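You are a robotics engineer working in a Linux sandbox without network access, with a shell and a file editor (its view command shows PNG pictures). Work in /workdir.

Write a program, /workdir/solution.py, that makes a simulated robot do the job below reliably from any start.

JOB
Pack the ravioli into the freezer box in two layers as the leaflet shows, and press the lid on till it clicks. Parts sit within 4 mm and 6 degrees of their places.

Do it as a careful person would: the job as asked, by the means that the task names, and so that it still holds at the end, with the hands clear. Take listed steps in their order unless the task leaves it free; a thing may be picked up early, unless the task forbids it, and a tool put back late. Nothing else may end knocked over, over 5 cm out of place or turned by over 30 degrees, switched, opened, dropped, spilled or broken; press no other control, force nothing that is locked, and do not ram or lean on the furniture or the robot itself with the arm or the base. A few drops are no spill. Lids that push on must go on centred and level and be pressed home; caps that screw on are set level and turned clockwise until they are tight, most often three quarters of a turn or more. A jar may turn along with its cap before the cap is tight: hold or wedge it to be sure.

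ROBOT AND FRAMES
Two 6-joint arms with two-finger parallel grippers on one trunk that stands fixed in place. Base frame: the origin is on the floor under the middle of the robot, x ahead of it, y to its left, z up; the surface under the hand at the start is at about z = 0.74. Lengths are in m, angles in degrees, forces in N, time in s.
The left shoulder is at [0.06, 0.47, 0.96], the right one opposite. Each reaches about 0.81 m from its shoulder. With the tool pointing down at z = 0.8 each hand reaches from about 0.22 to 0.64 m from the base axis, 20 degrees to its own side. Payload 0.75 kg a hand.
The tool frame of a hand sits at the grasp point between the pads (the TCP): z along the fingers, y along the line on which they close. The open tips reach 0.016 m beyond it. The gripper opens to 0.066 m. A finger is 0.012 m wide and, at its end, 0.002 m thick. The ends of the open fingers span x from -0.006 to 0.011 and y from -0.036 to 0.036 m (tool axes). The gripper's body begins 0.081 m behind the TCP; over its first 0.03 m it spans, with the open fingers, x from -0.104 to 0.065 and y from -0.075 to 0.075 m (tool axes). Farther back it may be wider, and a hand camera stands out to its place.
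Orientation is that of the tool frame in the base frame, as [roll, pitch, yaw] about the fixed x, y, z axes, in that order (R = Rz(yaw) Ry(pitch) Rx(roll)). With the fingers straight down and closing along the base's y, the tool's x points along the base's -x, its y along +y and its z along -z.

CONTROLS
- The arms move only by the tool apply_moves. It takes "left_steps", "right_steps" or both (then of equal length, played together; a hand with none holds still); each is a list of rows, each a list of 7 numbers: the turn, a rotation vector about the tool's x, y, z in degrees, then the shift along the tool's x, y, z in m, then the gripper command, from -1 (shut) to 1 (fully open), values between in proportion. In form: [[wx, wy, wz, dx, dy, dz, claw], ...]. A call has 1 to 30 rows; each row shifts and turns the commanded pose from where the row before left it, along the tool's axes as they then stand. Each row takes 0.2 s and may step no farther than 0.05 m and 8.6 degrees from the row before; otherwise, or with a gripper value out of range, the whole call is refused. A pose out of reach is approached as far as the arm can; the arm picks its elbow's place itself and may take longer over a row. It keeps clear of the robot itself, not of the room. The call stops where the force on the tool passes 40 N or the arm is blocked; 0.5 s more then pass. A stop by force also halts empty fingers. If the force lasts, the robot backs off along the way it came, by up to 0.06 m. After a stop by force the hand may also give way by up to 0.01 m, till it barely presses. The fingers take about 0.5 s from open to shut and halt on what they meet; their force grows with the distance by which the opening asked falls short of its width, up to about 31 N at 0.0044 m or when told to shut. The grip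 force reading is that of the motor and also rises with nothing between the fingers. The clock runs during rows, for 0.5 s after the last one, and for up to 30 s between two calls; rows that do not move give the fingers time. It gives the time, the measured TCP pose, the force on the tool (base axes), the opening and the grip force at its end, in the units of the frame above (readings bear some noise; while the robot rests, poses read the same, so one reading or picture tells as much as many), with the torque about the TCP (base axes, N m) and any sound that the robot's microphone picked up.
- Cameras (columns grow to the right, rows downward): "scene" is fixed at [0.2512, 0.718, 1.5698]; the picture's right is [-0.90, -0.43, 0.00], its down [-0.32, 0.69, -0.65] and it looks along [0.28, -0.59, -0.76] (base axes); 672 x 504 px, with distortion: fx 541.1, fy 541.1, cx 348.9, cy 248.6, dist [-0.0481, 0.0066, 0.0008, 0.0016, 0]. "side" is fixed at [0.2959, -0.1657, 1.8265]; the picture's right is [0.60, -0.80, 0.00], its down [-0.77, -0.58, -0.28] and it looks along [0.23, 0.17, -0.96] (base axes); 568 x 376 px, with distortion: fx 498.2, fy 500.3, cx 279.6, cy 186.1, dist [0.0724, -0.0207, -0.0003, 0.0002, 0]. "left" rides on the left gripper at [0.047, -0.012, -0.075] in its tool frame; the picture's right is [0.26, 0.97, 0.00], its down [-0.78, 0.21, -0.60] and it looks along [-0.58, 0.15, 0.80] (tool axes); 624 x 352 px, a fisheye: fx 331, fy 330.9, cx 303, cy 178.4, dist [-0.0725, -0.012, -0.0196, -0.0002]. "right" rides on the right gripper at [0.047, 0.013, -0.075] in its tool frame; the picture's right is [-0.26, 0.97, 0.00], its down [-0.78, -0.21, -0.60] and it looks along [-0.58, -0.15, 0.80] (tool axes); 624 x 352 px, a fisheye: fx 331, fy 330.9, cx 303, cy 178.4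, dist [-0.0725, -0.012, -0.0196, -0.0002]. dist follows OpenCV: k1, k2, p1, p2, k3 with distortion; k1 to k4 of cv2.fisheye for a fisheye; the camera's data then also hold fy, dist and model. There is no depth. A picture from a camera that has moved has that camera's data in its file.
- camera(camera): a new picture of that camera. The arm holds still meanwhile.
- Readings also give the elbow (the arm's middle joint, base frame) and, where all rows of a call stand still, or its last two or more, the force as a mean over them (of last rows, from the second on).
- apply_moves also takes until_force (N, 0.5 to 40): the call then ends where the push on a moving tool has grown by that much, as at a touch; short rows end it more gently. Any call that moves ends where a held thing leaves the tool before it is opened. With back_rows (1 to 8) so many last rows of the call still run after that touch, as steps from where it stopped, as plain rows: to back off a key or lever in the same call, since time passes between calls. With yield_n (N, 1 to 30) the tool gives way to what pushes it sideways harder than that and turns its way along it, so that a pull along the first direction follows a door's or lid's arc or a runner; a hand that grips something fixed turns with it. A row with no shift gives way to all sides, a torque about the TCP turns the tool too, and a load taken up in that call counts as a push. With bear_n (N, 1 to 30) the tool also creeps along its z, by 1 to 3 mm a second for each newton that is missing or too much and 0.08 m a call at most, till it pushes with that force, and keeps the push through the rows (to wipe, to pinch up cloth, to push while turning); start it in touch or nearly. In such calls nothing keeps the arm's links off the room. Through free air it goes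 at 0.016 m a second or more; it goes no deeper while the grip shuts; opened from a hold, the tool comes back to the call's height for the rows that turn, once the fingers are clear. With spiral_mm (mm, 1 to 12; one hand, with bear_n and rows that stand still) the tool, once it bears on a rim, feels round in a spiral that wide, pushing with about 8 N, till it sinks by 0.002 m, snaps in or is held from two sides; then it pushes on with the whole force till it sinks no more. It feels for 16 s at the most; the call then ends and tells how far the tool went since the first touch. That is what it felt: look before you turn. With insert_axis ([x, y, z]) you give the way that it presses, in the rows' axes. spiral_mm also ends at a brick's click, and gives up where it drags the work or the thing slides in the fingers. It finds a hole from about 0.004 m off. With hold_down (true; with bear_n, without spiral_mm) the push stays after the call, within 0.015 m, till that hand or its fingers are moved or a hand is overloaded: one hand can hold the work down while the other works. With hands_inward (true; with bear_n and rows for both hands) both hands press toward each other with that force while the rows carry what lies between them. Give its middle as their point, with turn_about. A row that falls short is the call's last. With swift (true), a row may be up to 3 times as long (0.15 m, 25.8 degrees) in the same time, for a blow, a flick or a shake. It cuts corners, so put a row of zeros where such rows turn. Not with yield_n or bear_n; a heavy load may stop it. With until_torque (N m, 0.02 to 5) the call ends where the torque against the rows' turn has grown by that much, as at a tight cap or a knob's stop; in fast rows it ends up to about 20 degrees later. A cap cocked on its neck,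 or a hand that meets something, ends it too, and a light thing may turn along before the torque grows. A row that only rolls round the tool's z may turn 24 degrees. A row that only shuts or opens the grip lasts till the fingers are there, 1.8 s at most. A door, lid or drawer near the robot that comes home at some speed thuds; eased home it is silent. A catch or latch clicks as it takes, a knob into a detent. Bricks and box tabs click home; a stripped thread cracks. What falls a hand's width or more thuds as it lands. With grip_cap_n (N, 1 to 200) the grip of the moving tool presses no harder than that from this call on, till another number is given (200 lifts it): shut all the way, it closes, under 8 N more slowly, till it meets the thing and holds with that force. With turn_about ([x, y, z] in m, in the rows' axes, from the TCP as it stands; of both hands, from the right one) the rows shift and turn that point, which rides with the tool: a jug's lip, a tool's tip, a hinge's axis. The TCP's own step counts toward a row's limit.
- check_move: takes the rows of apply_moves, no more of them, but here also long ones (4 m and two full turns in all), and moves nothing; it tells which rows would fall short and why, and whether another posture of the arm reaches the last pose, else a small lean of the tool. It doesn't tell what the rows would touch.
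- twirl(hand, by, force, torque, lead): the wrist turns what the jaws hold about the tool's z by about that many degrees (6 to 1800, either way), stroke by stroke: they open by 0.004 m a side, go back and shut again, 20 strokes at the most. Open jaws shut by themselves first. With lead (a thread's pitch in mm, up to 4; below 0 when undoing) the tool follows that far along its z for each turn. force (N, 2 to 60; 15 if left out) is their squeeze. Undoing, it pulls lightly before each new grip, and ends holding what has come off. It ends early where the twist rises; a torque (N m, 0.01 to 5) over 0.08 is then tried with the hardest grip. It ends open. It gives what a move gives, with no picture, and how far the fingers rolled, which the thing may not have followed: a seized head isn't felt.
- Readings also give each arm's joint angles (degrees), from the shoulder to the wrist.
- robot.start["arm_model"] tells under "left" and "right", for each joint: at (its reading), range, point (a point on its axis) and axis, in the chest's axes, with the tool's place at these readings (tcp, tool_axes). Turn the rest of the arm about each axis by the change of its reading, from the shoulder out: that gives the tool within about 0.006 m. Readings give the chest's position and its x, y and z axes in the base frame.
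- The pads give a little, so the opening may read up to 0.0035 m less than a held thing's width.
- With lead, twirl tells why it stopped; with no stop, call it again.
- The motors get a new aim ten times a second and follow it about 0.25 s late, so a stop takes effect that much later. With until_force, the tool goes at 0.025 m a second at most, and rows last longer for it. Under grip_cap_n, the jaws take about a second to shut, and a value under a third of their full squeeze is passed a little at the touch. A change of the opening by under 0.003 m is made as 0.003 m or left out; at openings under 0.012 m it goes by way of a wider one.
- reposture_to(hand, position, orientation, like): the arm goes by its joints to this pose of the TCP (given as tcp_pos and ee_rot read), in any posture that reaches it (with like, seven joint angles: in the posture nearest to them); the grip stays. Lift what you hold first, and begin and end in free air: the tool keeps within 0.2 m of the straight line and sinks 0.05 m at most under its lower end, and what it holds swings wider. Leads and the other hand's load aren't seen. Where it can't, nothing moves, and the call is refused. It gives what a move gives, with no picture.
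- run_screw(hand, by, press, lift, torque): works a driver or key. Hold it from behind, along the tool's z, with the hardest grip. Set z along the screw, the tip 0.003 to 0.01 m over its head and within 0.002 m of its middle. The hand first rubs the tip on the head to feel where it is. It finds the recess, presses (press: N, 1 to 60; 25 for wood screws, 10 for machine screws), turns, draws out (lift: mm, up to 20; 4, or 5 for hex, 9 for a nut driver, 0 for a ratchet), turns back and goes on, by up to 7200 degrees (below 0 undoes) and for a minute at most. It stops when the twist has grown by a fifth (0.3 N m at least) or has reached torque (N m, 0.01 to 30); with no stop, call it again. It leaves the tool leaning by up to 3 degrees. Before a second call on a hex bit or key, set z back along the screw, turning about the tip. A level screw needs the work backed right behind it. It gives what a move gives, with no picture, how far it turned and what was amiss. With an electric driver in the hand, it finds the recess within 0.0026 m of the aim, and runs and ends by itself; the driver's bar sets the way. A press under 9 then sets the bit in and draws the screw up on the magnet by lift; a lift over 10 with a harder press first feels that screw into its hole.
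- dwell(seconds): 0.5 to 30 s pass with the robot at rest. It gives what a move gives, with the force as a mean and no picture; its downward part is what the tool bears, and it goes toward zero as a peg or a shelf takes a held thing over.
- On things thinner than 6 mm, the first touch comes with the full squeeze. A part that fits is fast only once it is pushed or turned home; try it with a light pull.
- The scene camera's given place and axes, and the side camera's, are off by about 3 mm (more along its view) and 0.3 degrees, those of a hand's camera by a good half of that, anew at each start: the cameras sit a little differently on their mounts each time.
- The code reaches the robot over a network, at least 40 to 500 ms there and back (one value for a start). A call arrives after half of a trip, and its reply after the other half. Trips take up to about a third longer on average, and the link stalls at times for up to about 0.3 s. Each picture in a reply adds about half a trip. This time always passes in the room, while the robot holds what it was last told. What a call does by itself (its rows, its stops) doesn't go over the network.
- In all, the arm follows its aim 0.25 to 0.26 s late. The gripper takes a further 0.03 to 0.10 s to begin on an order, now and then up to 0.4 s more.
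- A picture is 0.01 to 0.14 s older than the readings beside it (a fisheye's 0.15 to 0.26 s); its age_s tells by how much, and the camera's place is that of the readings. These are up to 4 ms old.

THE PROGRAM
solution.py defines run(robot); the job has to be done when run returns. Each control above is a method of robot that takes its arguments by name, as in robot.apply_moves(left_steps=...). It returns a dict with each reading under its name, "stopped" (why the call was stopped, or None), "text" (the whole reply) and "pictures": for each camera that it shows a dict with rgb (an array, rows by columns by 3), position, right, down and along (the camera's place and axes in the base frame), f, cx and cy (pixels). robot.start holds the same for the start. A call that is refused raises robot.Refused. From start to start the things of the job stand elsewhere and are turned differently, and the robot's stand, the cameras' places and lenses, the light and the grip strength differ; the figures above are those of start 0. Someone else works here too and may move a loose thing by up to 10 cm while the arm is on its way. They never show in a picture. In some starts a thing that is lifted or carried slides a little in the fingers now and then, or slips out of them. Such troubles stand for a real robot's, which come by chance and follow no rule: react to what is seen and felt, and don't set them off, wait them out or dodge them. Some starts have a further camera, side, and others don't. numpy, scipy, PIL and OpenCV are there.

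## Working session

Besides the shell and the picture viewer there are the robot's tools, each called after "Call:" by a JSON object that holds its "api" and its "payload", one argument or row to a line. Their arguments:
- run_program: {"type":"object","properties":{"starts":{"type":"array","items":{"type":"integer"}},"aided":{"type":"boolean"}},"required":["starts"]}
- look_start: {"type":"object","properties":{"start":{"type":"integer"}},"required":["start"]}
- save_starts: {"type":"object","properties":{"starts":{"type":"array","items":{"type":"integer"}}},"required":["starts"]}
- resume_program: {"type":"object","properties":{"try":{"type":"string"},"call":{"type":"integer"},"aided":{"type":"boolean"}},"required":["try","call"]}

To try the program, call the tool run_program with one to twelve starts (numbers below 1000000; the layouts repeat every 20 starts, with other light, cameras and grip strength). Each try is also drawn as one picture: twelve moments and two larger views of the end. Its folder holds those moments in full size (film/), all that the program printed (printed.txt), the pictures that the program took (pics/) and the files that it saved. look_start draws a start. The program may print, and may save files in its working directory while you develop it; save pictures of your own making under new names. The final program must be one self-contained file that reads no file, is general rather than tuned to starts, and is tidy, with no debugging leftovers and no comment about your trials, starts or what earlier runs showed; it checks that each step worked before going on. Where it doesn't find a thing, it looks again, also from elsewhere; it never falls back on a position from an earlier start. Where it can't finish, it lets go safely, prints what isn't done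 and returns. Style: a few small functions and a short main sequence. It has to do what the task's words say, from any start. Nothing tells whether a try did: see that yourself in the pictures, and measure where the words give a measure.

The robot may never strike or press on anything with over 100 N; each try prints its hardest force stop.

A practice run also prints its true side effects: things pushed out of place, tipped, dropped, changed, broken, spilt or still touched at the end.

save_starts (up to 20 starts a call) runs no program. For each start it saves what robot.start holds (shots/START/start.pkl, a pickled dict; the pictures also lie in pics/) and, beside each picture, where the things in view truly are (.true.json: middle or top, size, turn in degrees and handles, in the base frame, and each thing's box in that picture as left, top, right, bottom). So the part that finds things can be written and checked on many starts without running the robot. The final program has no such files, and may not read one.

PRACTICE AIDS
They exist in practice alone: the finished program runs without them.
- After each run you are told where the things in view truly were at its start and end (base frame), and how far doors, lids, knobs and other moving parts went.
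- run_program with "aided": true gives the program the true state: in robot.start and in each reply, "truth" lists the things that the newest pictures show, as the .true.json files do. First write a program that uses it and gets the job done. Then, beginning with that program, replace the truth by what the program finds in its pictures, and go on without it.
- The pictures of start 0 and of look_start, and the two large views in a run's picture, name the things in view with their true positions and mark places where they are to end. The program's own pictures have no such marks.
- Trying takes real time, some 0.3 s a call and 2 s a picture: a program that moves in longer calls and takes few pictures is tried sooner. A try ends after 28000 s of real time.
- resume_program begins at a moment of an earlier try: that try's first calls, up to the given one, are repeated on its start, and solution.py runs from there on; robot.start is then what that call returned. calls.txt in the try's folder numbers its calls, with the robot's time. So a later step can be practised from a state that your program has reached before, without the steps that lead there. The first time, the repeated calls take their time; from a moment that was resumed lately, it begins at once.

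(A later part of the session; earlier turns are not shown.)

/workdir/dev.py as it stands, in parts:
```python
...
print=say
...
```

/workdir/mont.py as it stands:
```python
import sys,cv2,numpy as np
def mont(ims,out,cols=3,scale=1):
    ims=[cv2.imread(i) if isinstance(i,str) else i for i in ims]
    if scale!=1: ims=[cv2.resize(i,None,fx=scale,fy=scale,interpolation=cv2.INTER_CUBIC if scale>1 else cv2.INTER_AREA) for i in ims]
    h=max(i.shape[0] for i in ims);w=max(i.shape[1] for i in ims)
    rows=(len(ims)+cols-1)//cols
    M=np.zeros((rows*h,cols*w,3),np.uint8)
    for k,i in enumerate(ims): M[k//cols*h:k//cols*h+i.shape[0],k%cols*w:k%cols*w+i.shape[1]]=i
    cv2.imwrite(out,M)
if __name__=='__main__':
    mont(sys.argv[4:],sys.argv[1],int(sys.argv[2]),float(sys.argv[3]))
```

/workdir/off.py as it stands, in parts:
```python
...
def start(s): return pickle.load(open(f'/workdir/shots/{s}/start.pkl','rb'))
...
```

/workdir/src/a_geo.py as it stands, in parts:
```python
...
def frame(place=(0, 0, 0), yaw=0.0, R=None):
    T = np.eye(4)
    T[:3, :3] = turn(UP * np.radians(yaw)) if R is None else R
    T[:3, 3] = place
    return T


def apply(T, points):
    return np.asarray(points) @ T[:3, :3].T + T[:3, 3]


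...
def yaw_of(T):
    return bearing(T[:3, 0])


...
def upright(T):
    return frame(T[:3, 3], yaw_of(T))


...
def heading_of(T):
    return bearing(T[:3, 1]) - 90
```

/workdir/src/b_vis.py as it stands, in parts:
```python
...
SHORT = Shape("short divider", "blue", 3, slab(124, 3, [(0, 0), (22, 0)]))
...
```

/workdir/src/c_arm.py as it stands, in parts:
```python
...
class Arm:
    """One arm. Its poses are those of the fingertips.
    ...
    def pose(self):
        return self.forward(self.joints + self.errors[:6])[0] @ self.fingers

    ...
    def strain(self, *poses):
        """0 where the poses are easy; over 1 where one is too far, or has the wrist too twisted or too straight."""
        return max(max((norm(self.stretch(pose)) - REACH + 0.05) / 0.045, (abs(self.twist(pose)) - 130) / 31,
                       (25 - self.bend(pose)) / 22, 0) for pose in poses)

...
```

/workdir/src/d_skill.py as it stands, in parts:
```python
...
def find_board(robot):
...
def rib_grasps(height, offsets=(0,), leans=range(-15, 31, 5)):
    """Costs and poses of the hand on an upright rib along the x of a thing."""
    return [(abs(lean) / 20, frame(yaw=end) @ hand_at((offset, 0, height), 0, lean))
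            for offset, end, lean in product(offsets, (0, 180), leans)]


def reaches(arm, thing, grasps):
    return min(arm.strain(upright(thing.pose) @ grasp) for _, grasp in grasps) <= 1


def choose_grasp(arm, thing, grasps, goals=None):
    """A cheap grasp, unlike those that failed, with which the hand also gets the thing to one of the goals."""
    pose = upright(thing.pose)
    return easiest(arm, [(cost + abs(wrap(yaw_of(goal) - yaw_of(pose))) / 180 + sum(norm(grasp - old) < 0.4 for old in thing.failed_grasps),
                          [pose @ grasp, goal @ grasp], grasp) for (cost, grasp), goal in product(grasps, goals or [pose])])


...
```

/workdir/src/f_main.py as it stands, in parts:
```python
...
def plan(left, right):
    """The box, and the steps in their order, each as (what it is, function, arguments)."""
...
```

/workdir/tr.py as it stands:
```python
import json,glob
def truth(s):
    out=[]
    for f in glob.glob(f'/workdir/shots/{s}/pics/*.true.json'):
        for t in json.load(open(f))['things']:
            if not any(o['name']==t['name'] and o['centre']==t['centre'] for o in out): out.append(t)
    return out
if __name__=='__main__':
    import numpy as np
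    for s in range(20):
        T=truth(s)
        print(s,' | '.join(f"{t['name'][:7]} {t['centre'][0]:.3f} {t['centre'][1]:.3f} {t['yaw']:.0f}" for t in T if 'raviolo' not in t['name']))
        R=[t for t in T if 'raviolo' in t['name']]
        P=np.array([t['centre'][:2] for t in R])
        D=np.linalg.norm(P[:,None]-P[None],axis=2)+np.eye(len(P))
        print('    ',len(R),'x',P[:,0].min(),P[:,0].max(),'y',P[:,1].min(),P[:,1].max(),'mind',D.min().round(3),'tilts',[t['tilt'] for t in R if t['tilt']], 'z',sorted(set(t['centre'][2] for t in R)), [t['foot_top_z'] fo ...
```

```bash
cd /workdir && cat off.py && cat > t35.py <<'EOF'
from off import *
import json
for s in range(20):
    class R: start=start(s)
    board=find_board(R)
    left,right=Arm(R,'left',board),Arm(R,'right',board)
    box,steps=plan(left,right)
    box.pose=board@frame((0.072,-0.295,0),90)
    out=f'{s:2d} D{(board[:2,3]*1000).round()} y{yaw_of(board):.0f}'
    for name,f,*a in steps[2:5]:
        d=a[1]; grasps=rib_grasps(0.012)
        if d.shape is SHORT: grasps=[g for lean in range(0,31,5) for g in rib_grasps(0.012,[lean/5000-0.02],[lean])]
        ok=reaches(right,d,grasps)
        places=[box.pose@d.place@frame(yaw=y) for y in (0,180)]
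        g=choose_grasp(right,d,grasps,places)
        st=right.strain(upright(d.pose)@g); sg=min(right.strain(p@g) for p in places)
        out+=f" | {int(ok)} x{g[0,3]*1000:.0f} hd{heading_of(g):.0f} ln{np.degrees(np.arcsin(-g[2,0])):.0f} s{st:.2f}/{sg:.2f}"
        if not ok:
            g2=choose_grasp(right,d,rib_grasps(0.013,(-0.05,),range(20,41,5)))
            out+=f" draw ln{np.degrees(np.arcsin(-g2[2,0])):.0f} s{right.strain(upright(d.pose)@g2):.2f}"
            end=np.sign(apply(inv(d.pose),(upright(d.pose)@g2)[:3,3])[0])
            d.pose=frame(0.044*end*d.pose[:3,0])@d.pose
            g=choose_grasp(right,d,grasps,places)
            out+=f" then ln{np.degrees(np.arcsin(-g[2,0])):.0f} s{right.strain(upright(d.pose)@g):.2f}/{min(right.strain(p@g) for p in places):.2f}"
    print(out)
EOF
python3 t35.py
```

```text
import pickle,types,glob,time,sys
INFO=[]
def DEBUG(view,shape,points,agree,seen): INFO.append((view,shape,points,agree,seen,view.project(points)))
exec(''.join(open(f'/workdir/src/{f}.py').read() for f in ('a_geo','b_vis','c_arm')))
from mont import mont
from tr import truth
def start(s): return pickle.load(open(f'/workdir/shots/{s}/start.pkl','rb'))
def draw(view,infos,s=1):
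    im=cv2.resize(view.picture['rgb'][:,:,::-1],None,fx=s,fy=s,interpolation=cv2.INTER_CUBIC)
    for _,_,P,A,S,uv in infos:
        for p,g,v in zip(uv,A,S):
            cv2.circle(im,tuple(np.round(((p+0.5)*s-0.5)*4).astype(int).clip(-99999,99999).tolist()),4,(0,255,0) if g else (0,0,255) if v else (255,0,255),-1,cv2.LINE_AA,2)
    return im[::-1,::-1].copy() if view.picture['model']=='fisheye' else im
def show(T): return f"{(T[:3,3]*1000).round(1)} tilt {np.degrees(np.cross(UP,T[:3,2]))[:2].round(1)} yaw {yaw_of(T):.1f}"Traceback (most recent call last):
  File "/workdir/t35.py", line 5, in <module>
    board=find_board(R)
          ^^^^^^^^^^
NameError: name 'find_board' is not defined
```

```bash
cd /workdir && sed -i "1a exec(''.join(open(f'/workdir/src/{f}.py').read() for f in ('d_skill','e_job','f_main')))" t35.py && python3 t35.py
```

```text
 0 D[518.  -4.] y-0 | 1 x0 hd-180 ln-0 s0.51/0.19 | 1 x-20 hd0 ln-0 s0.00/0.00 | 1 x-14 hd0 ln30 s0.48/0.02
 1 D[476.  -2.] y-0 | 1 x0 hd0 ln-0 s0.16/0.00 | 1 x-20 hd0 ln-0 s0.00/0.00 | 1 x-16 hd0 ln20 s0.49/0.00
 2 D[410. -45.] y-1 | 1 x0 hd0 ln-0 s0.00/0.00 | 1 x-20 hd0 ln-0 s0.00/0.00 | 1 x-20 hd0 ln-0 s0.24/0.00
 3 D[ 475. -156.] y0 | 1 x0 hd0 ln-0 s0.00/0.00 | 1 x20 hd-180 ln-0 s0.00/0.00 | 1 x-20 hd0 ln-0 s0.00/0.00
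 4 D[473. -48.] y-0 | 1 x0 hd0 ln-0 s0.00/0.00 | 1 x-20 hd0 ln-0 s0.00/0.00 | 1 x-18 hd0 ln10 s0.25/0.00
 5 D[429. -51.] y-0 | 1 x0 hd0 ln-0 s0.00/0.00 | 1 x-20 hd0 ln-0 s0.00/0.00 | 1 x-20 hd0 ln-0 s0.33/0.00
 6 D[416.   9.] y-0 | 1 x0 hd0 ln-0 s0.00/0.00 | 1 x-20 hd0 ln-0 s0.00/0.00 | 1 x-17 hd0 ln15 s0.30/0.00
 7 D[428. -99.] y1 | 1 x0 hd0 ln-0 s0.00/0.00 | 1 x-20 hd0 ln-0 s0.00/0.00 | 1 x-20 hd0 ln-0 s0.00/0.00
 8 D[423. -44.] y0 | 1 x0 hd0 ln-0 s0.00/0.00 | 1 x-20 hd0 ln-0 s0.00/0.00 | 1 x-20 hd0 ln-0 s0.38/0.00
 9 D[471.   0.] y-0 | 1 x0 hd0 ln-0 s0.15/0.00 | 1 x-20 hd0 ln-0 s0.00/0.00 | 1 x-16 hd0 ln20 s0.47/0.00
10 D[519.  54.] y-0 | 1 x0 hd-180 ln-15 s0.57/0.17 | 1 x-19 hd0 ln5 s0.28/0.00 | 0 x-14 hd0 ln30 s1.49/0.00 draw ln35 s0.60 then ln30 s0.73/0.00
11 D[423. -48.] y-0 | 1 x0 hd0 ln-0 s0.00/0.00 | 1 x-20 hd0 ln-0 s0.00/0.00 | 1 x-20 hd0 ln-0 s0.31/0.00
12 D[ 477. -103.] y-0 | 1 x0 hd0 ln-0 s0.00/0.00 | 1 x-20 hd0 ln-0 s0.00/0.00 | 1 x-20 hd0 ln-0 s0.00/0.00
13 D[ 426. -106.] y-0 | 1 x0 hd0 ln-0 s0.00/0.00 | 1 x-20 hd0 ln-0 s0.00/0.00 | 1 x-20 hd0 ln-0 s0.00/0.00
14 D[ 426. -103.] y-0 | 1 x0 hd0 ln-0 s0.00/0.00 | 1 x-20 hd0 ln-0 s0.00/0.00 | 1 x-20 hd0 ln-0 s0.00/0.00
15 D[472. -51.] y0 | 1 x0 hd0 ln-0 s0.00/0.00 | 1 x-20 hd0 ln-0 s0.00/0.00 | 1 x-19 hd0 ln5 s0.51/0.00
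16 D[419.  -2.] y0 | 1 x0 hd0 ln-0 s0.00/0.00 | 1 x-20 hd0 ln-0 s0.00/0.00 | 1 x-18 hd0 ln10 s0.46/0.00
17 D[430. -51.] y0 | 1 x0 hd0 ln-0 s0.00/0.00 | 1 x-20 hd0 ln-0 s0.00/0.00 | 1 x-20 hd0 ln-0 s0.33/0.00
18 D[477.  42.] y-0 | 1 x0 hd0 ln10 s0.31/0.00 | 1 x-20 hd0 ln-0 s0.00/0.00 | 1 x-14 hd0 ln30 s0.72/0.00
19 D[491.  -2.] y0 | 1 x0 hd0 ln-0 s0.33/0.00 | 1 x-20 hd0 ln-0 s0.00/0.00 | 1 x-15 hd0 ln25 s0.40/0.00
```

Call:
{"api": "run_program", "payload": {
  "starts": [132,133,134,135,136,137,138,139,140,150,125,123],
  "aided": true
}}

```text
start 132: the program ran to its end; ended at 318 s after 155 calls; force stops 0; side effects: none; picture: runs/019_start132/film.png
truly, at the start (base frame, m): freezer box middle [0.525, -0.1, 0.779], turned -90.0 degrees; long divider middle [0.35, -0.1, 0.763], turned -90.0 degrees; short divider middle [0.395, -0.022, 0.763], turned -90.0 degrees; short divider middle [0.395, -0.178, 0.763], turned -90.0 degrees; box shelf middle [0.397, -0.36, 0.765], turned -88.0 degrees; orange raviolo middle [0.431, 0.189, 0.761], turned 132.0 degrees; orange raviolo middle [0.361, 0.315, 0.761], turned 97.0 degrees; orange raviolo middle [0.543, 0.363, 0.749], turned -78.0 degrees; orange raviolo middle [0.6, 0.07, 0.761], turned -29.0 degrees; orange raviolo middle [0.524, 0.224, 0.761], turned -66.0 degrees; orange raviolo middle [0.69, 0.31, 0.749], turned -137.0 degrees; green raviolo middle [0.449, 0.296, 0.761], turned 36.0 degrees; pink raviolo middle [0.404, 0.097, 0.761], turned -158.0 degrees; green raviolo middle [0.616, 0.157, 0.761], turned 95.0 degrees; green raviolo middle [0.514, 0.057, 0.761], turned 37.0 degrees; pink raviolo middle [0.355, 0.189, 0.761], turned 19.0 degrees
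truly, at the end (base frame, m): freezer box middle [0.574, -0.39, 0.779], turned -106.0 degrees; long divider middle [0.35, -0.1, 0.763], turned -90.0 degrees; short divider middle [0.395, -0.022, 0.763], turned -90.0 degrees; short divider middle [0.395, -0.178, 0.763], turned -90.0 degrees; box shelf middle [0.397, -0.36, 0.765], turned -88.0 degrees; orange raviolo middle [0.431, 0.189, 0.761], turned 132.0 degrees; orange raviolo middle [0.361, 0.315, 0.761], turned 97.0 degrees; orange raviolo middle [0.543, 0.363, 0.749], turned -78.0 degrees; orange raviolo middle [0.6, 0.07, 0.761], turned -29.0 degrees; orange raviolo middle [0.524, 0.224, 0.761], turned -66.0 degrees; orange raviolo middle [0.69, 0.31, 0.749], turned -137.0 degrees; green raviolo middle [0.449, 0.296, 0.761], turned 36.0 degrees; pink raviolo middle [0.404, 0.097, 0.761], turned -158.0 degrees; green raviolo middle [0.616, 0.157, 0.761], turned 95.0 degrees; green raviolo middle [0.514, 0.057, 0.761], turned 37.0 degrees; pink raviolo middle [0.355, 0.189, 0.761], turned 19.0 degrees
[51] the long divider does not go down
[62] the box is not where it was
[77] the long divider does not go down
[89] the box is not where it was
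[101] the box is not where it was
[112] the box is not where it was
[127] the long divider does not go down
[142] the long divider does not go down
[154] Not done: long divider, short divider, short divider, orange raviolo, orange raviolo, orange raviolo, orange raviolo, orange raviolo, orange raviolo, shelf, pink raviolo, pink raviolo, green raviolo, green raviolo, green raviolo, green raviolo, lid
[155] END clock 317.9

start 133: the program ran to its end; ended at 881 s after 556 calls; force stops 0; side effects: none; picture: runs/019_start133/film.png
truly, at the start (base frame, m): freezer box middle [0.475, -0.1, 0.779], turned -90.0 degrees; long divider middle [0.3, -0.1, 0.763], turned -90.0 degrees; short divider middle [0.345, -0.022, 0.763], turned -90.0 degrees; short divider middle [0.345, -0.178, 0.763], turned -90.0 degrees; box shelf middle [0.347, -0.36, 0.765], turned -88.0 degrees; orange raviolo middle [0.269, 0.206, 0.761], turned 49.0 degrees; orange raviolo middle [0.298, 0.128, 0.761], turned -56.0 degrees; orange raviolo middle [0.531, 0.37, 0.749], turned -10.0 degrees; orange raviolo middle [0.55, 0.048, 0.761], turned 28.0 degrees; orange raviolo middle [0.307, 0.292, 0.761], turned -129.0 degrees; orange raviolo middle [0.648, 0.194, 0.749], turned 110.0 degrees; green raviolo middle [0.449, 0.199, 0.761], turned 15.0 degrees; pink raviolo middle [0.445, 0.074, 0.761], turned -75.0 degrees; green raviolo middle [0.528, 0.125, 0.761], turned 95.0 degrees; green raviolo middle [0.271, 0.044, 0.761], turned 41.0 degrees; pink raviolo middle [0.392, 0.274, 0.761], turned 48.0 degrees
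truly, at the end (base frame, m): freezer box middle [0.51, -0.393, 0.779], turned -93.0 degrees; long divider middle [0.51, -0.392, 0.767], turned -93.0 degrees; short divider middle [0.512, -0.361, 0.767], turned 177.0 degrees; short divider middle [0.508, -0.424, 0.767], turned 177.0 degrees; box shelf middle [0.347, -0.36, 0.765], turned -88.0 degrees; orange raviolo middle [0.324, 0.008, 0.764], turned 162.0 degrees; orange raviolo middle [0.547, -0.331, 0.765], turned -61.0 degrees; orange raviolo middle [0.481, -0.328, 0.765], turned -12.0 degrees; orange raviolo middle [0.54, -0.394, 0.765], turned -39.0 degrees; orange raviolo middle [0.539, -0.457, 0.765], turned -173.0 degrees; orange raviolo middle [0.479, -0.39, 0.765], turned 103.0 degrees; green raviolo middle [0.449, 0.199, 0.761], turned 15.0 degrees; pink raviolo middle [0.445, 0.074, 0.761], turned -75.0 degrees; green raviolo middle [0.528, 0.125, 0.761], turned 95.0 degrees; green raviolo middle [0.271, 0.044, 0.761], turned 42.0 degrees; pink raviolo middle [0.392, 0.274, 0.761], turned 48.0 degrees
[254] the orange raviolo is off its place
[339] a move was refused: row 3 steps farther than a row can; nothing moved
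[400] the orange raviolo is not where it was
[414] the orange raviolo is not where it was
[431] the orange raviolo is not where it was
[457] the orange raviolo was not gripped
[495] the orange raviolo is not where it was
[511] the orange raviolo was not gripped
[531] the orange raviolo was not gripped
[548]    !! call 548 stopped: stopped in row 14 (right hand): the arm was blocked (hand on the other arm); the commanded pose is now the measured one
[548] the right arm met something
[554] Not done: orange raviolo, shelf, pink raviolo, pink raviolo, green raviolo, green raviolo, green raviolo, green raviolo, lid
[555] END clock 881.3

start 134: the program ran to its end; ended at 1138 s after 680 calls; force stops 0; side effects: none; picture: runs/019_start134/film.png
truly, at the start (base frame, m): freezer box middle [0.475, -0.1, 0.779], turned -90.0 degrees; long divider middle [0.3, -0.1, 0.763], turned -90.0 degrees; short divider middle [0.345, -0.022, 0.763], turned -90.0 degrees; short divider middle [0.345, -0.178, 0.763], turned -90.0 degrees; box shelf middle [0.347, -0.36, 0.765], turned -88.0 degrees; orange raviolo middle [0.292, 0.297, 0.761], turned 22.0 degrees; orange raviolo middle [0.39, 0.329, 0.761], turned -45.0 degrees; orange raviolo middle [0.54, 0.398, 0.749], turned 50.0 degrees; orange raviolo middle [0.55, 0.07, 0.761], turned -29.0 degrees; orange raviolo middle [0.472, 0.239, 0.761], turned 122.0 degrees; orange raviolo middle [0.649, 0.22, 0.749], turned -74.0 degrees; green raviolo middle [0.419, 0.156, 0.761], turned 58.0 degrees; pink raviolo middle [0.415, 0.05, 0.761], turned -9.0 degrees; green raviolo middle [0.55, 0.148, 0.761], turned -51.0 degrees; green raviolo middle [0.303, 0.086, 0.761], turned -54.0 degrees; pink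 raviolo middle [0.281, 0.181, 0.761], turned -50.0 degrees
truly, at the end (base frame, m): freezer box middle [0.504, -0.396, 0.779], turned -93.0 degrees; long divider middle [0.504, -0.396, 0.767], turned -93.0 degrees; short divider middle [0.505, -0.365, 0.767], turned 177.0 degrees; short divider middle [0.502, -0.427, 0.767], turned 177.0 degrees; box shelf middle [0.503, -0.397, 0.791], turned -93.0 degrees; orange raviolo middle [0.467, -0.458, 0.765], turned 31.0 degrees; orange raviolo middle [0.534, -0.461, 0.765], turned -36.0 degrees; orange raviolo middle [0.473, -0.333, 0.765], turned -15.0 degrees; orange raviolo middle [0.472, -0.395, 0.765], turned -45.0 degrees; orange raviolo middle [0.537, -0.399, 0.765], turned 107.0 degrees; orange raviolo middle [0.539, -0.336, 0.765], turned -63.0 degrees; green raviolo middle [0.532, -0.461, 0.79], turned 47.0 degrees; pink raviolo middle [0.534, -0.399, 0.79], turned -33.0 degrees; green raviolo middle [0.538, -0.337, 0.79], turned -63.0 degrees; green raviolo middle [0.477, -0.334, 0.79], turned -117.0 degrees; pink raviolo middle [0.474, -0.395, 0.79], turned -108.0 degrees
[675]    !! call 675 heard: snap
[679] The box is packed and its lid has clicked.
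[680] END clock 1138.3

start 135: the program ran to its end; ended at 1293 s after 700 calls; force stops 0; side effects: none; picture: runs/019_start135/film.png
truly, at the start (base frame, m): freezer box middle [0.54, 0.003, 0.779], turned -179.0 degrees; long divider middle [0.35, -0.05, 0.763], turned -90.0 degrees; short divider middle [0.395, 0.028, 0.763], turned -90.0 degrees; short divider middle [0.395, -0.128, 0.763], turned -90.0 degrees; box shelf middle [0.397, -0.31, 0.765], turned -88.0 degrees; orange raviolo middle [0.338, 0.196, 0.761], turned 110.0 degrees; orange raviolo middle [0.327, 0.3, 0.761], turned 31.0 degrees; orange raviolo middle [0.525, 0.372, 0.761], turned 49.0 degrees; orange raviolo middle [0.6, 0.12, 0.761], turned -29.0 degrees; orange raviolo middle [0.524, 0.274, 0.761], turned -66.0 degrees; orange raviolo middle [0.658, 0.274, 0.755], turned -104.0 degrees; green raviolo middle [0.523, 0.195, 0.761], turned -9.0 degrees; pink raviolo middle [0.446, 0.119, 0.761], turned -26.0 degrees; green raviolo middle [0.6, 0.198, 0.761], turned -51.0 degrees; green raviolo middle [0.523, 0.121, 0.761], turned -17.0 degrees; pink raviolo middle [0.433, 0.341, 0.761], turned 23.0 degrees
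truly, at the end (base frame, m): freezer box middle [0.551, -0.351, 0.779], turned 91.0 degrees; long divider middle [0.551, -0.351, 0.767], turned -89.0 degrees; short divider middle [0.552, -0.382, 0.767], turned -178.0 degrees; short divider middle [0.551, -0.32, 0.767], turned -179.0 degrees; box shelf middle [0.552, -0.352, 0.791], turned -89.0 degrees; orange raviolo middle [0.582, -0.288, 0.765], turned 108.0 degrees; orange raviolo middle [0.518, -0.291, 0.765], turned 28.0 degrees; orange raviolo middle [0.583, -0.35, 0.765], turned 67.0 degrees; orange raviolo middle [0.52, -0.415, 0.765], turned 78.0 degrees; orange raviolo middle [0.521, -0.351, 0.765], turned -4.0 degrees; orange raviolo middle [0.585, -0.413, 0.765], turned 150.0 degrees; green raviolo middle [0.585, -0.412, 0.79], turned -103.0 degrees; pink raviolo middle [0.583, -0.351, 0.79], turned -55.0 degrees; green raviolo middle [0.521, -0.414, 0.79], turned 67.0 degrees; green raviolo middle [0.581, -0.29, 0.79], turned 20.0 degrees; pink raviolo middle [0.52, -0.352, 0.79], turned 92.0 degrees
[216] the orange raviolo is not where it was
[695]    !! call 695 heard: snap
[699] The box is packed and its lid has clicked.
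[700] END clock 1292.6

start 136: the program ran to its end; ended at 1371 s after 705 calls; force stops 0; side effects: none; picture: runs/019_start136/film.png
truly, at the start (base frame, m): freezer box middle [0.48, -0.03, 0.779], turned -105.0 degrees; long divider middle [0.3, 0.0, 0.763], turned -90.0 degrees; short divider middle [0.345, 0.078, 0.763], turned -90.0 degrees; short divider middle [0.345, -0.078, 0.763], turned -90.0 degrees; box shelf middle [0.347, -0.26, 0.765], turned -88.0 degrees; orange raviolo middle [0.428, 0.431, 0.761], turned 75.0 degrees; orange raviolo middle [0.296, 0.244, 0.761], turned 169.0 degrees; orange raviolo middle [0.544, 0.486, 0.749], turned 100.0 degrees; orange raviolo middle [0.55, 0.17, 0.761], turned -29.0 degrees; orange raviolo middle [0.474, 0.324, 0.761], turned -66.0 degrees; orange raviolo middle [0.548, 0.32, 0.761], turned -29.0 degrees; green raviolo middle [0.286, 0.314, 0.761], turned -110.0 degrees; pink raviolo middle [0.396, 0.169, 0.761], turned -26.0 degrees; green raviolo middle [0.55, 0.248, 0.761], turned -51.0 degrees; green raviolo middle [0.473, 0.171, 0.761], turned -17.0 degrees; pink raviolo middle [0.326, 0.408, 0.761], turned 125.0 degrees
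truly, at the end (base frame, m): freezer box middle [0.502, -0.309, 0.779], turned -90.0 degrees; long divider middle [0.501, -0.31, 0.767], turned -90.0 degrees; short divider middle [0.501, -0.279, 0.767], turned 180.0 degrees; short divider middle [0.5, -0.341, 0.767], turned 180.0 degrees; box shelf middle [0.501, -0.311, 0.791], turned -90.0 degrees; orange raviolo middle [0.469, -0.309, 0.765], turned 99.0 degrees; orange raviolo middle [0.468, -0.372, 0.765], turned 169.0 degrees; orange raviolo middle [0.532, -0.373, 0.765], turned 33.0 degrees; orange raviolo middle [0.468, -0.247, 0.765], turned -68.0 degrees; orange raviolo middle [0.533, -0.31, 0.765], turned -117.0 degrees; orange raviolo middle [0.533, -0.247, 0.765], turned -60.0 degrees; green raviolo middle [0.469, -0.371, 0.79], turned -116.0 degrees; pink raviolo middle [0.531, -0.31, 0.79], turned -43.0 degrees; green raviolo middle [0.53, -0.25, 0.79], turned -64.0 degrees; green raviolo middle [0.531, -0.371, 0.79], turned -47.0 degrees; pink raviolo middle [0.47, -0.31, 0.79], turned 152.0 degrees
[448] the pink raviolo is off its place
[700]    !! call 700 heard: snap
[704] The box is packed and its lid has clicked.
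[705] END clock 1370.7

start 137: the program ran to its end; ended at 1204 s after 707 calls; force stops 0; side effects: none; picture: runs/019_start137/film.png
truly, at the start (base frame, m): freezer box middle [0.472, -0.031, 0.779], turned 6.0 degrees; long divider middle [0.3, -0.05, 0.763], turned -90.0 degrees; short divider middle [0.345, 0.028, 0.763], turned -90.0 degrees; short divider middle [0.345, -0.128, 0.763], turned -90.0 degrees; box shelf middle [0.347, -0.31, 0.765], turned -88.0 degrees; orange raviolo middle [0.373, 0.355, 0.761], turned 80.0 degrees; orange raviolo middle [0.352, 0.232, 0.761], turned -67.0 degrees; orange raviolo middle [0.481, 0.381, 0.761], turned -170.0 degrees; orange raviolo middle [0.55, 0.12, 0.761], turned -29.0 degrees; orange raviolo middle [0.434, 0.283, 0.761], turned -154.0 degrees; orange raviolo middle [0.634, 0.399, 0.749], turned 31.0 degrees; green raviolo middle [0.473, 0.195, 0.761], turned -9.0 degrees; pink raviolo middle [0.287, 0.132, 0.761], turned -21.0 degrees; green raviolo middle [0.646, 0.205, 0.749], turned -143.0 degrees; green raviolo middle [0.473, 0.121, 0.761], turned -17.0 degrees; pink raviolo middle [0.279, 0.24, 0.761], turned -66.0 degrees
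truly, at the end (base frame, m): freezer box middle [0.499, -0.353, 0.779], turned 90.0 degrees; long divider middle [0.499, -0.353, 0.767], turned -90.0 degrees; short divider middle [0.499, -0.322, 0.767], turned 180.0 degrees; short divider middle [0.499, -0.384, 0.767], turned -180.0 degrees; box shelf middle [0.498, -0.354, 0.791], turned -89.0 degrees; orange raviolo middle [0.531, -0.414, 0.765], turned 44.0 degrees; orange raviolo middle [0.53, -0.289, 0.765], turned -83.0 degrees; orange raviolo middle [0.467, -0.352, 0.765], turned -144.0 degrees; orange raviolo middle [0.466, -0.29, 0.765], turned -58.0 degrees; orange raviolo middle [0.531, -0.353, 0.765], turned 152.0 degrees; orange raviolo middle [0.467, -0.416, 0.765], turned -35.0 degrees; green raviolo middle [0.531, -0.413, 0.79], turned -53.0 degrees; pink raviolo middle [0.53, -0.353, 0.79], turned -101.0 degrees; green raviolo middle [0.466, -0.292, 0.79], turned 163.0 degrees; green raviolo middle [0.468, -0.415, 0.79], turned -37.0 degrees; pink raviolo middle [0.469, -0.354, 0.79], turned -135.0 degrees
[288] a move was refused: row 12 steps farther than a row can; nothing moved
[459] a move was refused: row 1 steps farther than a row can; nothing moved
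[700]    !! call 700 heard: snap
[704] The box is packed and its lid has clicked.
[705] END clock 1203.7

start 138: the program ran to its end; ended at 1578 s after 849 calls; force stops 0; side effects: none; picture: runs/019_start138/film.png
truly, at the start (base frame, m): freezer box middle [0.503, 0.071, 0.779], turned -98.0 degrees; long divider middle [0.35, 0.05, 0.763], turned -90.0 degrees; short divider middle [0.395, 0.128, 0.763], turned -90.0 degrees; short divider middle [0.395, -0.028, 0.763], turned -90.0 degrees; box shelf middle [0.397, -0.21, 0.765], turned -88.0 degrees; orange raviolo middle [0.35, 0.443, 0.761], turned 90.0 degrees; orange raviolo middle [0.484, 0.499, 0.757], turned 106.0 degrees; orange raviolo middle [0.594, 0.542, 0.749], turned 7.0 degrees; orange raviolo middle [0.566, 0.228, 0.761], turned -178.0 degrees; orange raviolo middle [0.301, 0.314, 0.756], turned 78.0 degrees; orange raviolo middle [0.673, 0.506, 0.749], turned -163.0 degrees; green raviolo middle [0.521, 0.314, 0.761], turned 112.0 degrees; pink raviolo middle [0.494, 0.22, 0.761], turned -166.0 degrees; green raviolo middle [0.62, 0.309, 0.761], turned 126.0 degrees; green raviolo middle [0.346, 0.201, 0.761], turned 0.0 degrees; pink raviolo middle [0.418, 0.478, 0.761], turned -4.0 degrees
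truly, at the end (base frame, m): freezer box middle [0.575, -0.247, 0.779], turned -92.0 degrees; long divider middle [0.574, -0.247, 0.767], turned -92.0 degrees; short divider middle [0.575, -0.216, 0.767], turned 178.0 degrees; short divider middle [0.574, -0.278, 0.767], turned 178.0 degrees; box shelf middle [0.574, -0.247, 0.791], turned 88.0 degrees; orange raviolo middle [0.541, -0.184, 0.765], turned 89.0 degrees; orange raviolo middle [0.543, -0.245, 0.765], turned 44.0 degrees; orange raviolo middle [0.604, -0.308, 0.765], turned -121.0 degrees; orange raviolo middle [0.605, -0.248, 0.765], turned 145.0 degrees; orange raviolo middle [0.542, -0.308, 0.765], turned 120.0 degrees; orange raviolo middle [0.609, -0.186, 0.765], turned -171.0 degrees; green raviolo middle [0.545, -0.186, 0.79], turned 100.0 degrees; pink raviolo middle [0.543, -0.246, 0.79], turned -124.0 degrees; green raviolo middle [0.604, -0.187, 0.79], turned 88.0 degrees; green raviolo middle [0.541, -0.307, 0.79], turned 76.0 degrees; pink raviolo middle [0.606, -0.245, 0.79], turned -146.0 degrees
[80] the short divider does not go down
[143] the orange raviolo slipped out of the fingers
[250] the orange raviolo is off its place
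[415] the orange raviolo is off its place
[503] the pink raviolo is not where it was
[511] the pink raviolo is not where it was
[560] the pink raviolo is off its place
[677] the green raviolo is off its place
[844]    !! call 844 heard: snap
[848] The box is packed and its lid has clicked.
[849] END clock 1577.5

start 139: the program ran to its end; ended at 363 s after 180 calls; force stops 0; side effects: none; picture: runs/019_start139/film.png
truly, at the start (base frame, m): freezer box middle [0.535, 0.003, 0.779], turned -168.0 degrees; long divider middle [0.35, 0.0, 0.763], turned -90.0 degrees; short divider middle [0.395, 0.078, 0.763], turned -90.0 degrees; short divider middle [0.395, -0.078, 0.763], turned -90.0 degrees; box shelf middle [0.397, -0.26, 0.765], turned -88.0 degrees; orange raviolo middle [0.354, 0.371, 0.761], turned 157.0 degrees; orange raviolo middle [0.481, 0.247, 0.761], turned 108.0 degrees; orange raviolo middle [0.673, 0.35, 0.749], turned -10.0 degrees; orange raviolo middle [0.607, 0.141, 0.761], turned -62.0 degrees; orange raviolo middle [0.438, 0.447, 0.758], turned -178.0 degrees; orange raviolo middle [0.603, 0.407, 0.761], turned -107.0 degrees; green raviolo middle [0.33, 0.263, 0.761], turned 67.0 degrees; pink raviolo middle [0.446, 0.169, 0.761], turned -26.0 degrees; green raviolo middle [0.665, 0.25, 0.749], turned -99.0 degrees; green raviolo middle [0.529, 0.141, 0.761], turned 168.0 degrees; pink raviolo middle [0.3, 0.129, 0.756], turned -91.0 degrees
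truly, at the end (base frame, m): freezer box middle [0.537, -0.297, 0.779], turned -99.0 degrees; long divider middle [0.577, -0.287, 0.784], turned -90.0 degrees; short divider middle [0.395, 0.078, 0.763], turned -90.0 degrees; short divider middle [0.535, -0.322, 0.774], turned 175.0 degrees; box shelf middle [0.393, -0.259, 0.765], turned -90.0 degrees; orange raviolo middle [0.354, 0.371, 0.761], turned 157.0 degrees; orange raviolo middle [0.481, 0.247, 0.761], turned 108.0 degrees; orange raviolo middle [0.673, 0.35, 0.749], turned -10.0 degrees; orange raviolo middle [0.607, 0.141, 0.761], turned -62.0 degrees; orange raviolo middle [0.438, 0.448, 0.758], turned -178.0 degrees; orange raviolo middle [0.603, 0.407, 0.761], turned -107.0 degrees; green raviolo middle [0.33, 0.263, 0.761], turned 67.0 degrees; pink raviolo middle [0.446, 0.169, 0.761], turned -26.0 degrees; green raviolo middle [0.665, 0.25, 0.749], turned -99.0 degrees; green raviolo middle [0.529, 0.141, 0.761], turned 168.0 degrees; pink raviolo middle [0.299, 0.129, 0.756], turned -91.0 degrees
[85] the short divider is off its place
[110] the short divider does not go down
[125] the short divider does not go down
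[141] the short divider does not go down
[148] the box is not where it was
[156] the box is not where it was
[164] the box is not where it was
[172] the box is not where it was
[176]    !! call 176 stopped: stopped in row 22 (right hand): the held thing left the tool; the commanded pose is now the measured one
[179] Not done: short divider, short divider, orange raviolo, orange raviolo, orange raviolo, orange raviolo, orange raviolo, orange raviolo, shelf, pink raviolo, pink raviolo, green raviolo, green raviolo, green raviolo, green raviolo, lid
[180] END clock 362.1

start 140: the program ran to its end; ended at 1208 s after 707 calls; force stops 0; side effects: none; picture: runs/019_start140/film.png
truly, at the start (base frame, m): freezer box middle [0.575, 0.0, 0.779], turned -90.0 degrees; long divider middle [0.4, 0.0, 0.763], turned -90.0 degrees; short divider middle [0.445, 0.078, 0.763], turned -90.0 degrees; short divider middle [0.445, -0.078, 0.763], turned -90.0 degrees; box shelf middle [0.447, -0.26, 0.765], turned -88.0 degrees; orange raviolo middle [0.489, 0.452, 0.757], turned -160.0 degrees; orange raviolo middle [0.544, 0.244, 0.761], turned 120.0 degrees; orange raviolo middle [0.735, 0.334, 0.749], turned -34.0 degrees; orange raviolo middle [0.629, 0.168, 0.761], turned -177.0 degrees; orange raviolo middle [0.524, 0.355, 0.761], turned -66.0 degrees; orange raviolo middle [0.605, 0.321, 0.761], turned 90.0 degrees; green raviolo middle [0.382, 0.254, 0.761], turned 86.0 degrees; pink raviolo middle [0.516, 0.16, 0.761], turned -31.0 degrees; green raviolo middle [0.65, 0.248, 0.761], turned -51.0 degrees; green raviolo middle [0.388, 0.178, 0.761], turned -20.0 degrees; pink raviolo middle [0.378, 0.366, 0.761], turned 53.0 degrees
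truly, at the end (base frame, m): freezer box middle [0.607, -0.294, 0.779], turned -89.0 degrees; long divider middle [0.607, -0.293, 0.767], turned -89.0 degrees; short divider middle [0.607, -0.262, 0.767], turned -179.0 degrees; box shelf middle [0.608, -0.295, 0.791], turned 91.0 degrees; orange raviolo middle [0.639, -0.23, 0.765], turned -86.0 degrees; orange raviolo middle [0.573, -0.231, 0.765], turned 127.0 degrees; orange raviolo middle [0.64, -0.355, 0.765], turned -97.0 degrees; orange raviolo middle [0.576, -0.357, 0.765], turned -98.0 degrees; orange raviolo middle [0.574, -0.293, 0.765], turned -56.0 degrees; orange raviolo middle [0.641, -0.293, 0.765], turned 39.0 degrees; green raviolo middle [0.64, -0.354, 0.79], turned -16.0 degrees; pink raviolo middle [0.639, -0.292, 0.79], turned -76.0 degrees; green raviolo middle [0.637, -0.232, 0.79], turned -50.0 degrees; green raviolo middle [0.577, -0.354, 0.79], turned 29.0 degrees; pink raviolo middle [0.576, -0.295, 0.79], turned 75.0 degrees; green raviolo middle [0.575, -0.233, 0.79], turned -134.0 degrees
[492]    !! call 492 stopped: stopped in row 4 (left hand): the held thing left the tool; the commanded pose is now the measured one
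[492] the green raviolo slipped out of the fingers
[688] the lid does not go down
[702]    !! call 702 heard: snap
[706] The box is packed and its lid has clicked.
[707] END clock 1207.9

start 150: the program ran to its end; ended at 1095 s after 638 calls; force stops 0; side effects: none; picture: runs/019_start150/film.png
truly, at the start (base frame, m): freezer box middle [0.544, 0.045, 0.779], turned -94.0 degrees; long divider middle [0.391, 0.063, 0.763], turned -91.0 degrees; short divider middle [0.436, 0.141, 0.763], turned -91.0 degrees; short divider middle [0.435, -0.015, 0.763], turned -91.0 degrees; box shelf middle [0.435, -0.197, 0.765], turned -89.0 degrees; orange raviolo middle [0.371, 0.363, 0.761], turned -103.0 degrees; orange raviolo middle [0.387, 0.434, 0.761], turned -162.0 degrees; orange raviolo middle [0.581, 0.419, 0.761], turned -4.0 degrees; orange raviolo middle [0.642, 0.231, 0.761], turned -30.0 degrees; orange raviolo middle [0.446, 0.289, 0.761], turned -25.0 degrees; orange raviolo middle [0.734, 0.502, 0.749], turned 45.0 degrees; green raviolo middle [0.563, 0.347, 0.761], turned -93.0 degrees; pink raviolo middle [0.379, 0.208, 0.761], turned -77.0 degrees; green raviolo middle [0.643, 0.308, 0.761], turned -51.0 degrees; green raviolo middle [0.566, 0.232, 0.761], turned -18.0 degrees; pink raviolo middle [0.464, 0.487, 0.761], turned -115.0 degrees
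truly, at the end (base frame, m): freezer box middle [0.588, -0.252, 0.779], turned -90.0 degrees; long divider middle [0.589, -0.252, 0.767], turned -90.0 degrees; short divider middle [0.589, -0.221, 0.767], turned 180.0 degrees; short divider middle [0.588, -0.284, 0.767], turned 180.0 degrees; box shelf middle [0.435, -0.198, 0.765], turned -89.0 degrees; orange raviolo middle [0.409, 0.042, 0.764], turned -170.0 degrees; orange raviolo middle [0.619, -0.314, 0.765], turned 102.0 degrees; orange raviolo middle [0.62, -0.254, 0.765], turned -47.0 degrees; orange raviolo middle [0.619, -0.192, 0.765], turned -120.0 degrees; orange raviolo middle [0.557, -0.19, 0.765], turned 7.0 degrees; orange raviolo middle [0.556, -0.252, 0.765], turned 138.0 degrees; green raviolo middle [0.563, 0.347, 0.761], turned -93.0 degrees; pink raviolo middle [0.379, 0.208, 0.761], turned -77.0 degrees; green raviolo middle [0.643, 0.308, 0.761], turned -51.0 degrees; green raviolo middle [0.566, 0.232, 0.761], turned -18.0 degrees; pink raviolo middle [0.464, 0.487, 0.761], turned -115.0 degrees
[202] the orange raviolo is not where it was
[216] the orange raviolo is not where it was
[230] the orange raviolo is not where it was
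[249] the orange raviolo was not gripped
[316] something holds the right hand up
[334] the orange raviolo was not gripped
[414] a move was refused: row 4 steps farther than a row can; nothing moved
[455] the orange raviolo was not gripped
[475] the orange raviolo was not gripped
[514] a move was refused: row 3 steps farther than a row can; nothing moved
[525] a move was refused: row 2 steps farther than a row can; nothing moved
[558] the orange raviolo is not where it was
[572] the orange raviolo is not where it was
[586] the orange raviolo is not where it was
[600] the orange raviolo is not where it was
[614] the orange raviolo is not where it was
[628] the orange raviolo is not where it was
[634] Not done: orange raviolo, shelf, pink raviolo, pink raviolo, green raviolo, green raviolo, green raviolo, green raviolo, lid
[635] END clock 1094.6

start 125: the program ran to its end; ended at 1130 s after 675 calls; force stops 0; side effects: none; picture: runs/019_start125/film.png
truly, at the start (base frame, m): freezer box middle [0.459, -0.087, 0.779], turned 78.0 degrees; long divider middle [0.3, -0.05, 0.763], turned -90.0 degrees; short divider middle [0.345, 0.028, 0.763], turned -90.0 degrees; short divider middle [0.345, -0.128, 0.763], turned -90.0 degrees; box shelf middle [0.347, -0.31, 0.765], turned -88.0 degrees; orange raviolo middle [0.283, 0.308, 0.761], turned 160.0 degrees; orange raviolo middle [0.392, 0.311, 0.761], turned 13.0 degrees; orange raviolo middle [0.56, 0.423, 0.749], turned 121.0 degrees; orange raviolo middle [0.557, 0.093, 0.761], turned 72.0 degrees; orange raviolo middle [0.474, 0.274, 0.761], turned -66.0 degrees; orange raviolo middle [0.632, 0.221, 0.749], turned 7.0 degrees; green raviolo middle [0.315, 0.22, 0.761], turned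 -135.0 degrees; pink raviolo middle [0.396, 0.119, 0.761], turned -26.0 degrees; green raviolo middle [0.55, 0.198, 0.761], turned -51.0 degrees; green raviolo middle [0.285, 0.104, 0.761], turned -23.0 degrees; pink raviolo middle [0.462, 0.385, 0.761], turned 143.0 degrees
truly, at the end (base frame, m): freezer box middle [0.497, -0.347, 0.779], turned 89.0 degrees; long divider middle [0.497, -0.348, 0.767], turned -91.0 degrees; short divider middle [0.497, -0.316, 0.767], turned 179.0 degrees; short divider middle [0.496, -0.379, 0.767], turned 179.0 degrees; box shelf middle [0.497, -0.348, 0.791], turned -91.0 degrees; orange raviolo middle [0.463, -0.41, 0.765], turned 116.0 degrees; orange raviolo middle [0.464, -0.345, 0.765], turned -22.0 degrees; orange raviolo middle [0.527, -0.411, 0.765], turned -33.0 degrees; orange raviolo middle [0.466, -0.285, 0.765], turned 43.0 degrees; orange raviolo middle [0.53, -0.349, 0.765], turned -82.0 degrees; orange raviolo middle [0.531, -0.286, 0.765], turned -3.0 degrees; green raviolo middle [0.463, -0.409, 0.79], turned -146.0 degrees; pink raviolo middle [0.465, -0.347, 0.79], turned -55.0 degrees; green raviolo middle [0.53, -0.287, 0.79], turned -62.0 degrees; green raviolo middle [0.527, -0.41, 0.79], turned -84.0 degrees; pink raviolo middle [0.529, -0.349, 0.79], turned 152.0 degrees
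[670]    !! call 670 heard: snap
[674] The box is packed and its lid has clicked.
[675] END clock 1130.0

start 123: the program ran to its end; ended at 1477 s after 701 calls; force stops 0; side effects: none; picture: runs/019_start123/film.png
truly, at the start (base frame, m): freezer box middle [0.526, -0.173, 0.779], turned 63.0 degrees; long divider middle [0.35, -0.15, 0.763], turned -90.0 degrees; short divider middle [0.395, -0.072, 0.763], turned -90.0 degrees; short divider middle [0.395, -0.228, 0.763], turned -90.0 degrees; box shelf middle [0.397, -0.41, 0.765], turned -88.0 degrees; orange raviolo middle [0.364, 0.3, 0.757], turned 172.0 degrees; orange raviolo middle [0.303, -0.03, 0.757], turned 105.0 degrees; orange raviolo middle [0.527, 0.274, 0.761], turned -10.0 degrees; orange raviolo middle [0.559, 0.018, 0.761], turned 84.0 degrees; orange raviolo middle [0.445, 0.304, 0.756], turned -118.0 degrees; orange raviolo middle [0.66, 0.214, 0.749], turned -173.0 degrees; green raviolo middle [0.319, 0.188, 0.761], turned 17.0 degrees; pink raviolo middle [0.446, 0.019, 0.761], turned -26.0 degrees; green raviolo middle [0.616, 0.086, 0.761], turned -109.0 degrees; green raviolo middle [0.348, 0.057, 0.761], turned -13.0 degrees; pink raviolo middle [0.447, 0.184, 0.761], turned -178.0 degrees
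truly, at the end (base frame, m): freezer box middle [0.549, -0.441, 0.779], turned 90.0 degrees; long divider middle [0.548, -0.441, 0.767], turned -90.0 degrees; short divider middle [0.548, -0.411, 0.767], turned 180.0 degrees; short divider middle [0.548, -0.473, 0.767], turned -1.0 degrees; box shelf middle [0.548, -0.442, 0.791], turned -90.0 degrees; orange raviolo middle [0.517, -0.504, 0.765], turned -91.0 degrees; orange raviolo middle [0.58, -0.442, 0.765], turned 49.0 degrees; orange raviolo middle [0.515, -0.441, 0.765], turned 43.0 degrees; orange raviolo middle [0.515, -0.38, 0.765], turned 70.0 degrees; orange raviolo middle [0.58, -0.504, 0.765], turned -82.0 degrees; orange raviolo middle [0.58, -0.378, 0.765], turned 173.0 degrees; green raviolo middle [0.516, -0.502, 0.79], turned 25.0 degrees; pink raviolo middle [0.518, -0.442, 0.79], turned -15.0 degrees; green raviolo middle [0.578, -0.38, 0.79], turned -116.0 degrees; green raviolo middle [0.517, -0.38, 0.79], turned -37.0 degrees; pink raviolo middle [0.579, -0.44, 0.79], turned 165.0 degrees
[27]    !! call 27 stopped: stopped in row 6 (right hand): the held thing left the tool; the commanded pose is now the measured one
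[27] the box slipped out of the fingers
[371] the orange raviolo is off its place
[598]    !! call 598 stopped: stopped in row 1 (left hand): the held thing left the tool; the commanded pose is now the measured one
[598] the green raviolo slipped out of the fingers
[635] the green raviolo is not where it was
[696]    !! call 696 heard: snap
[700] The box is packed and its lid has clicked.
[701] END clock 1476.4
```

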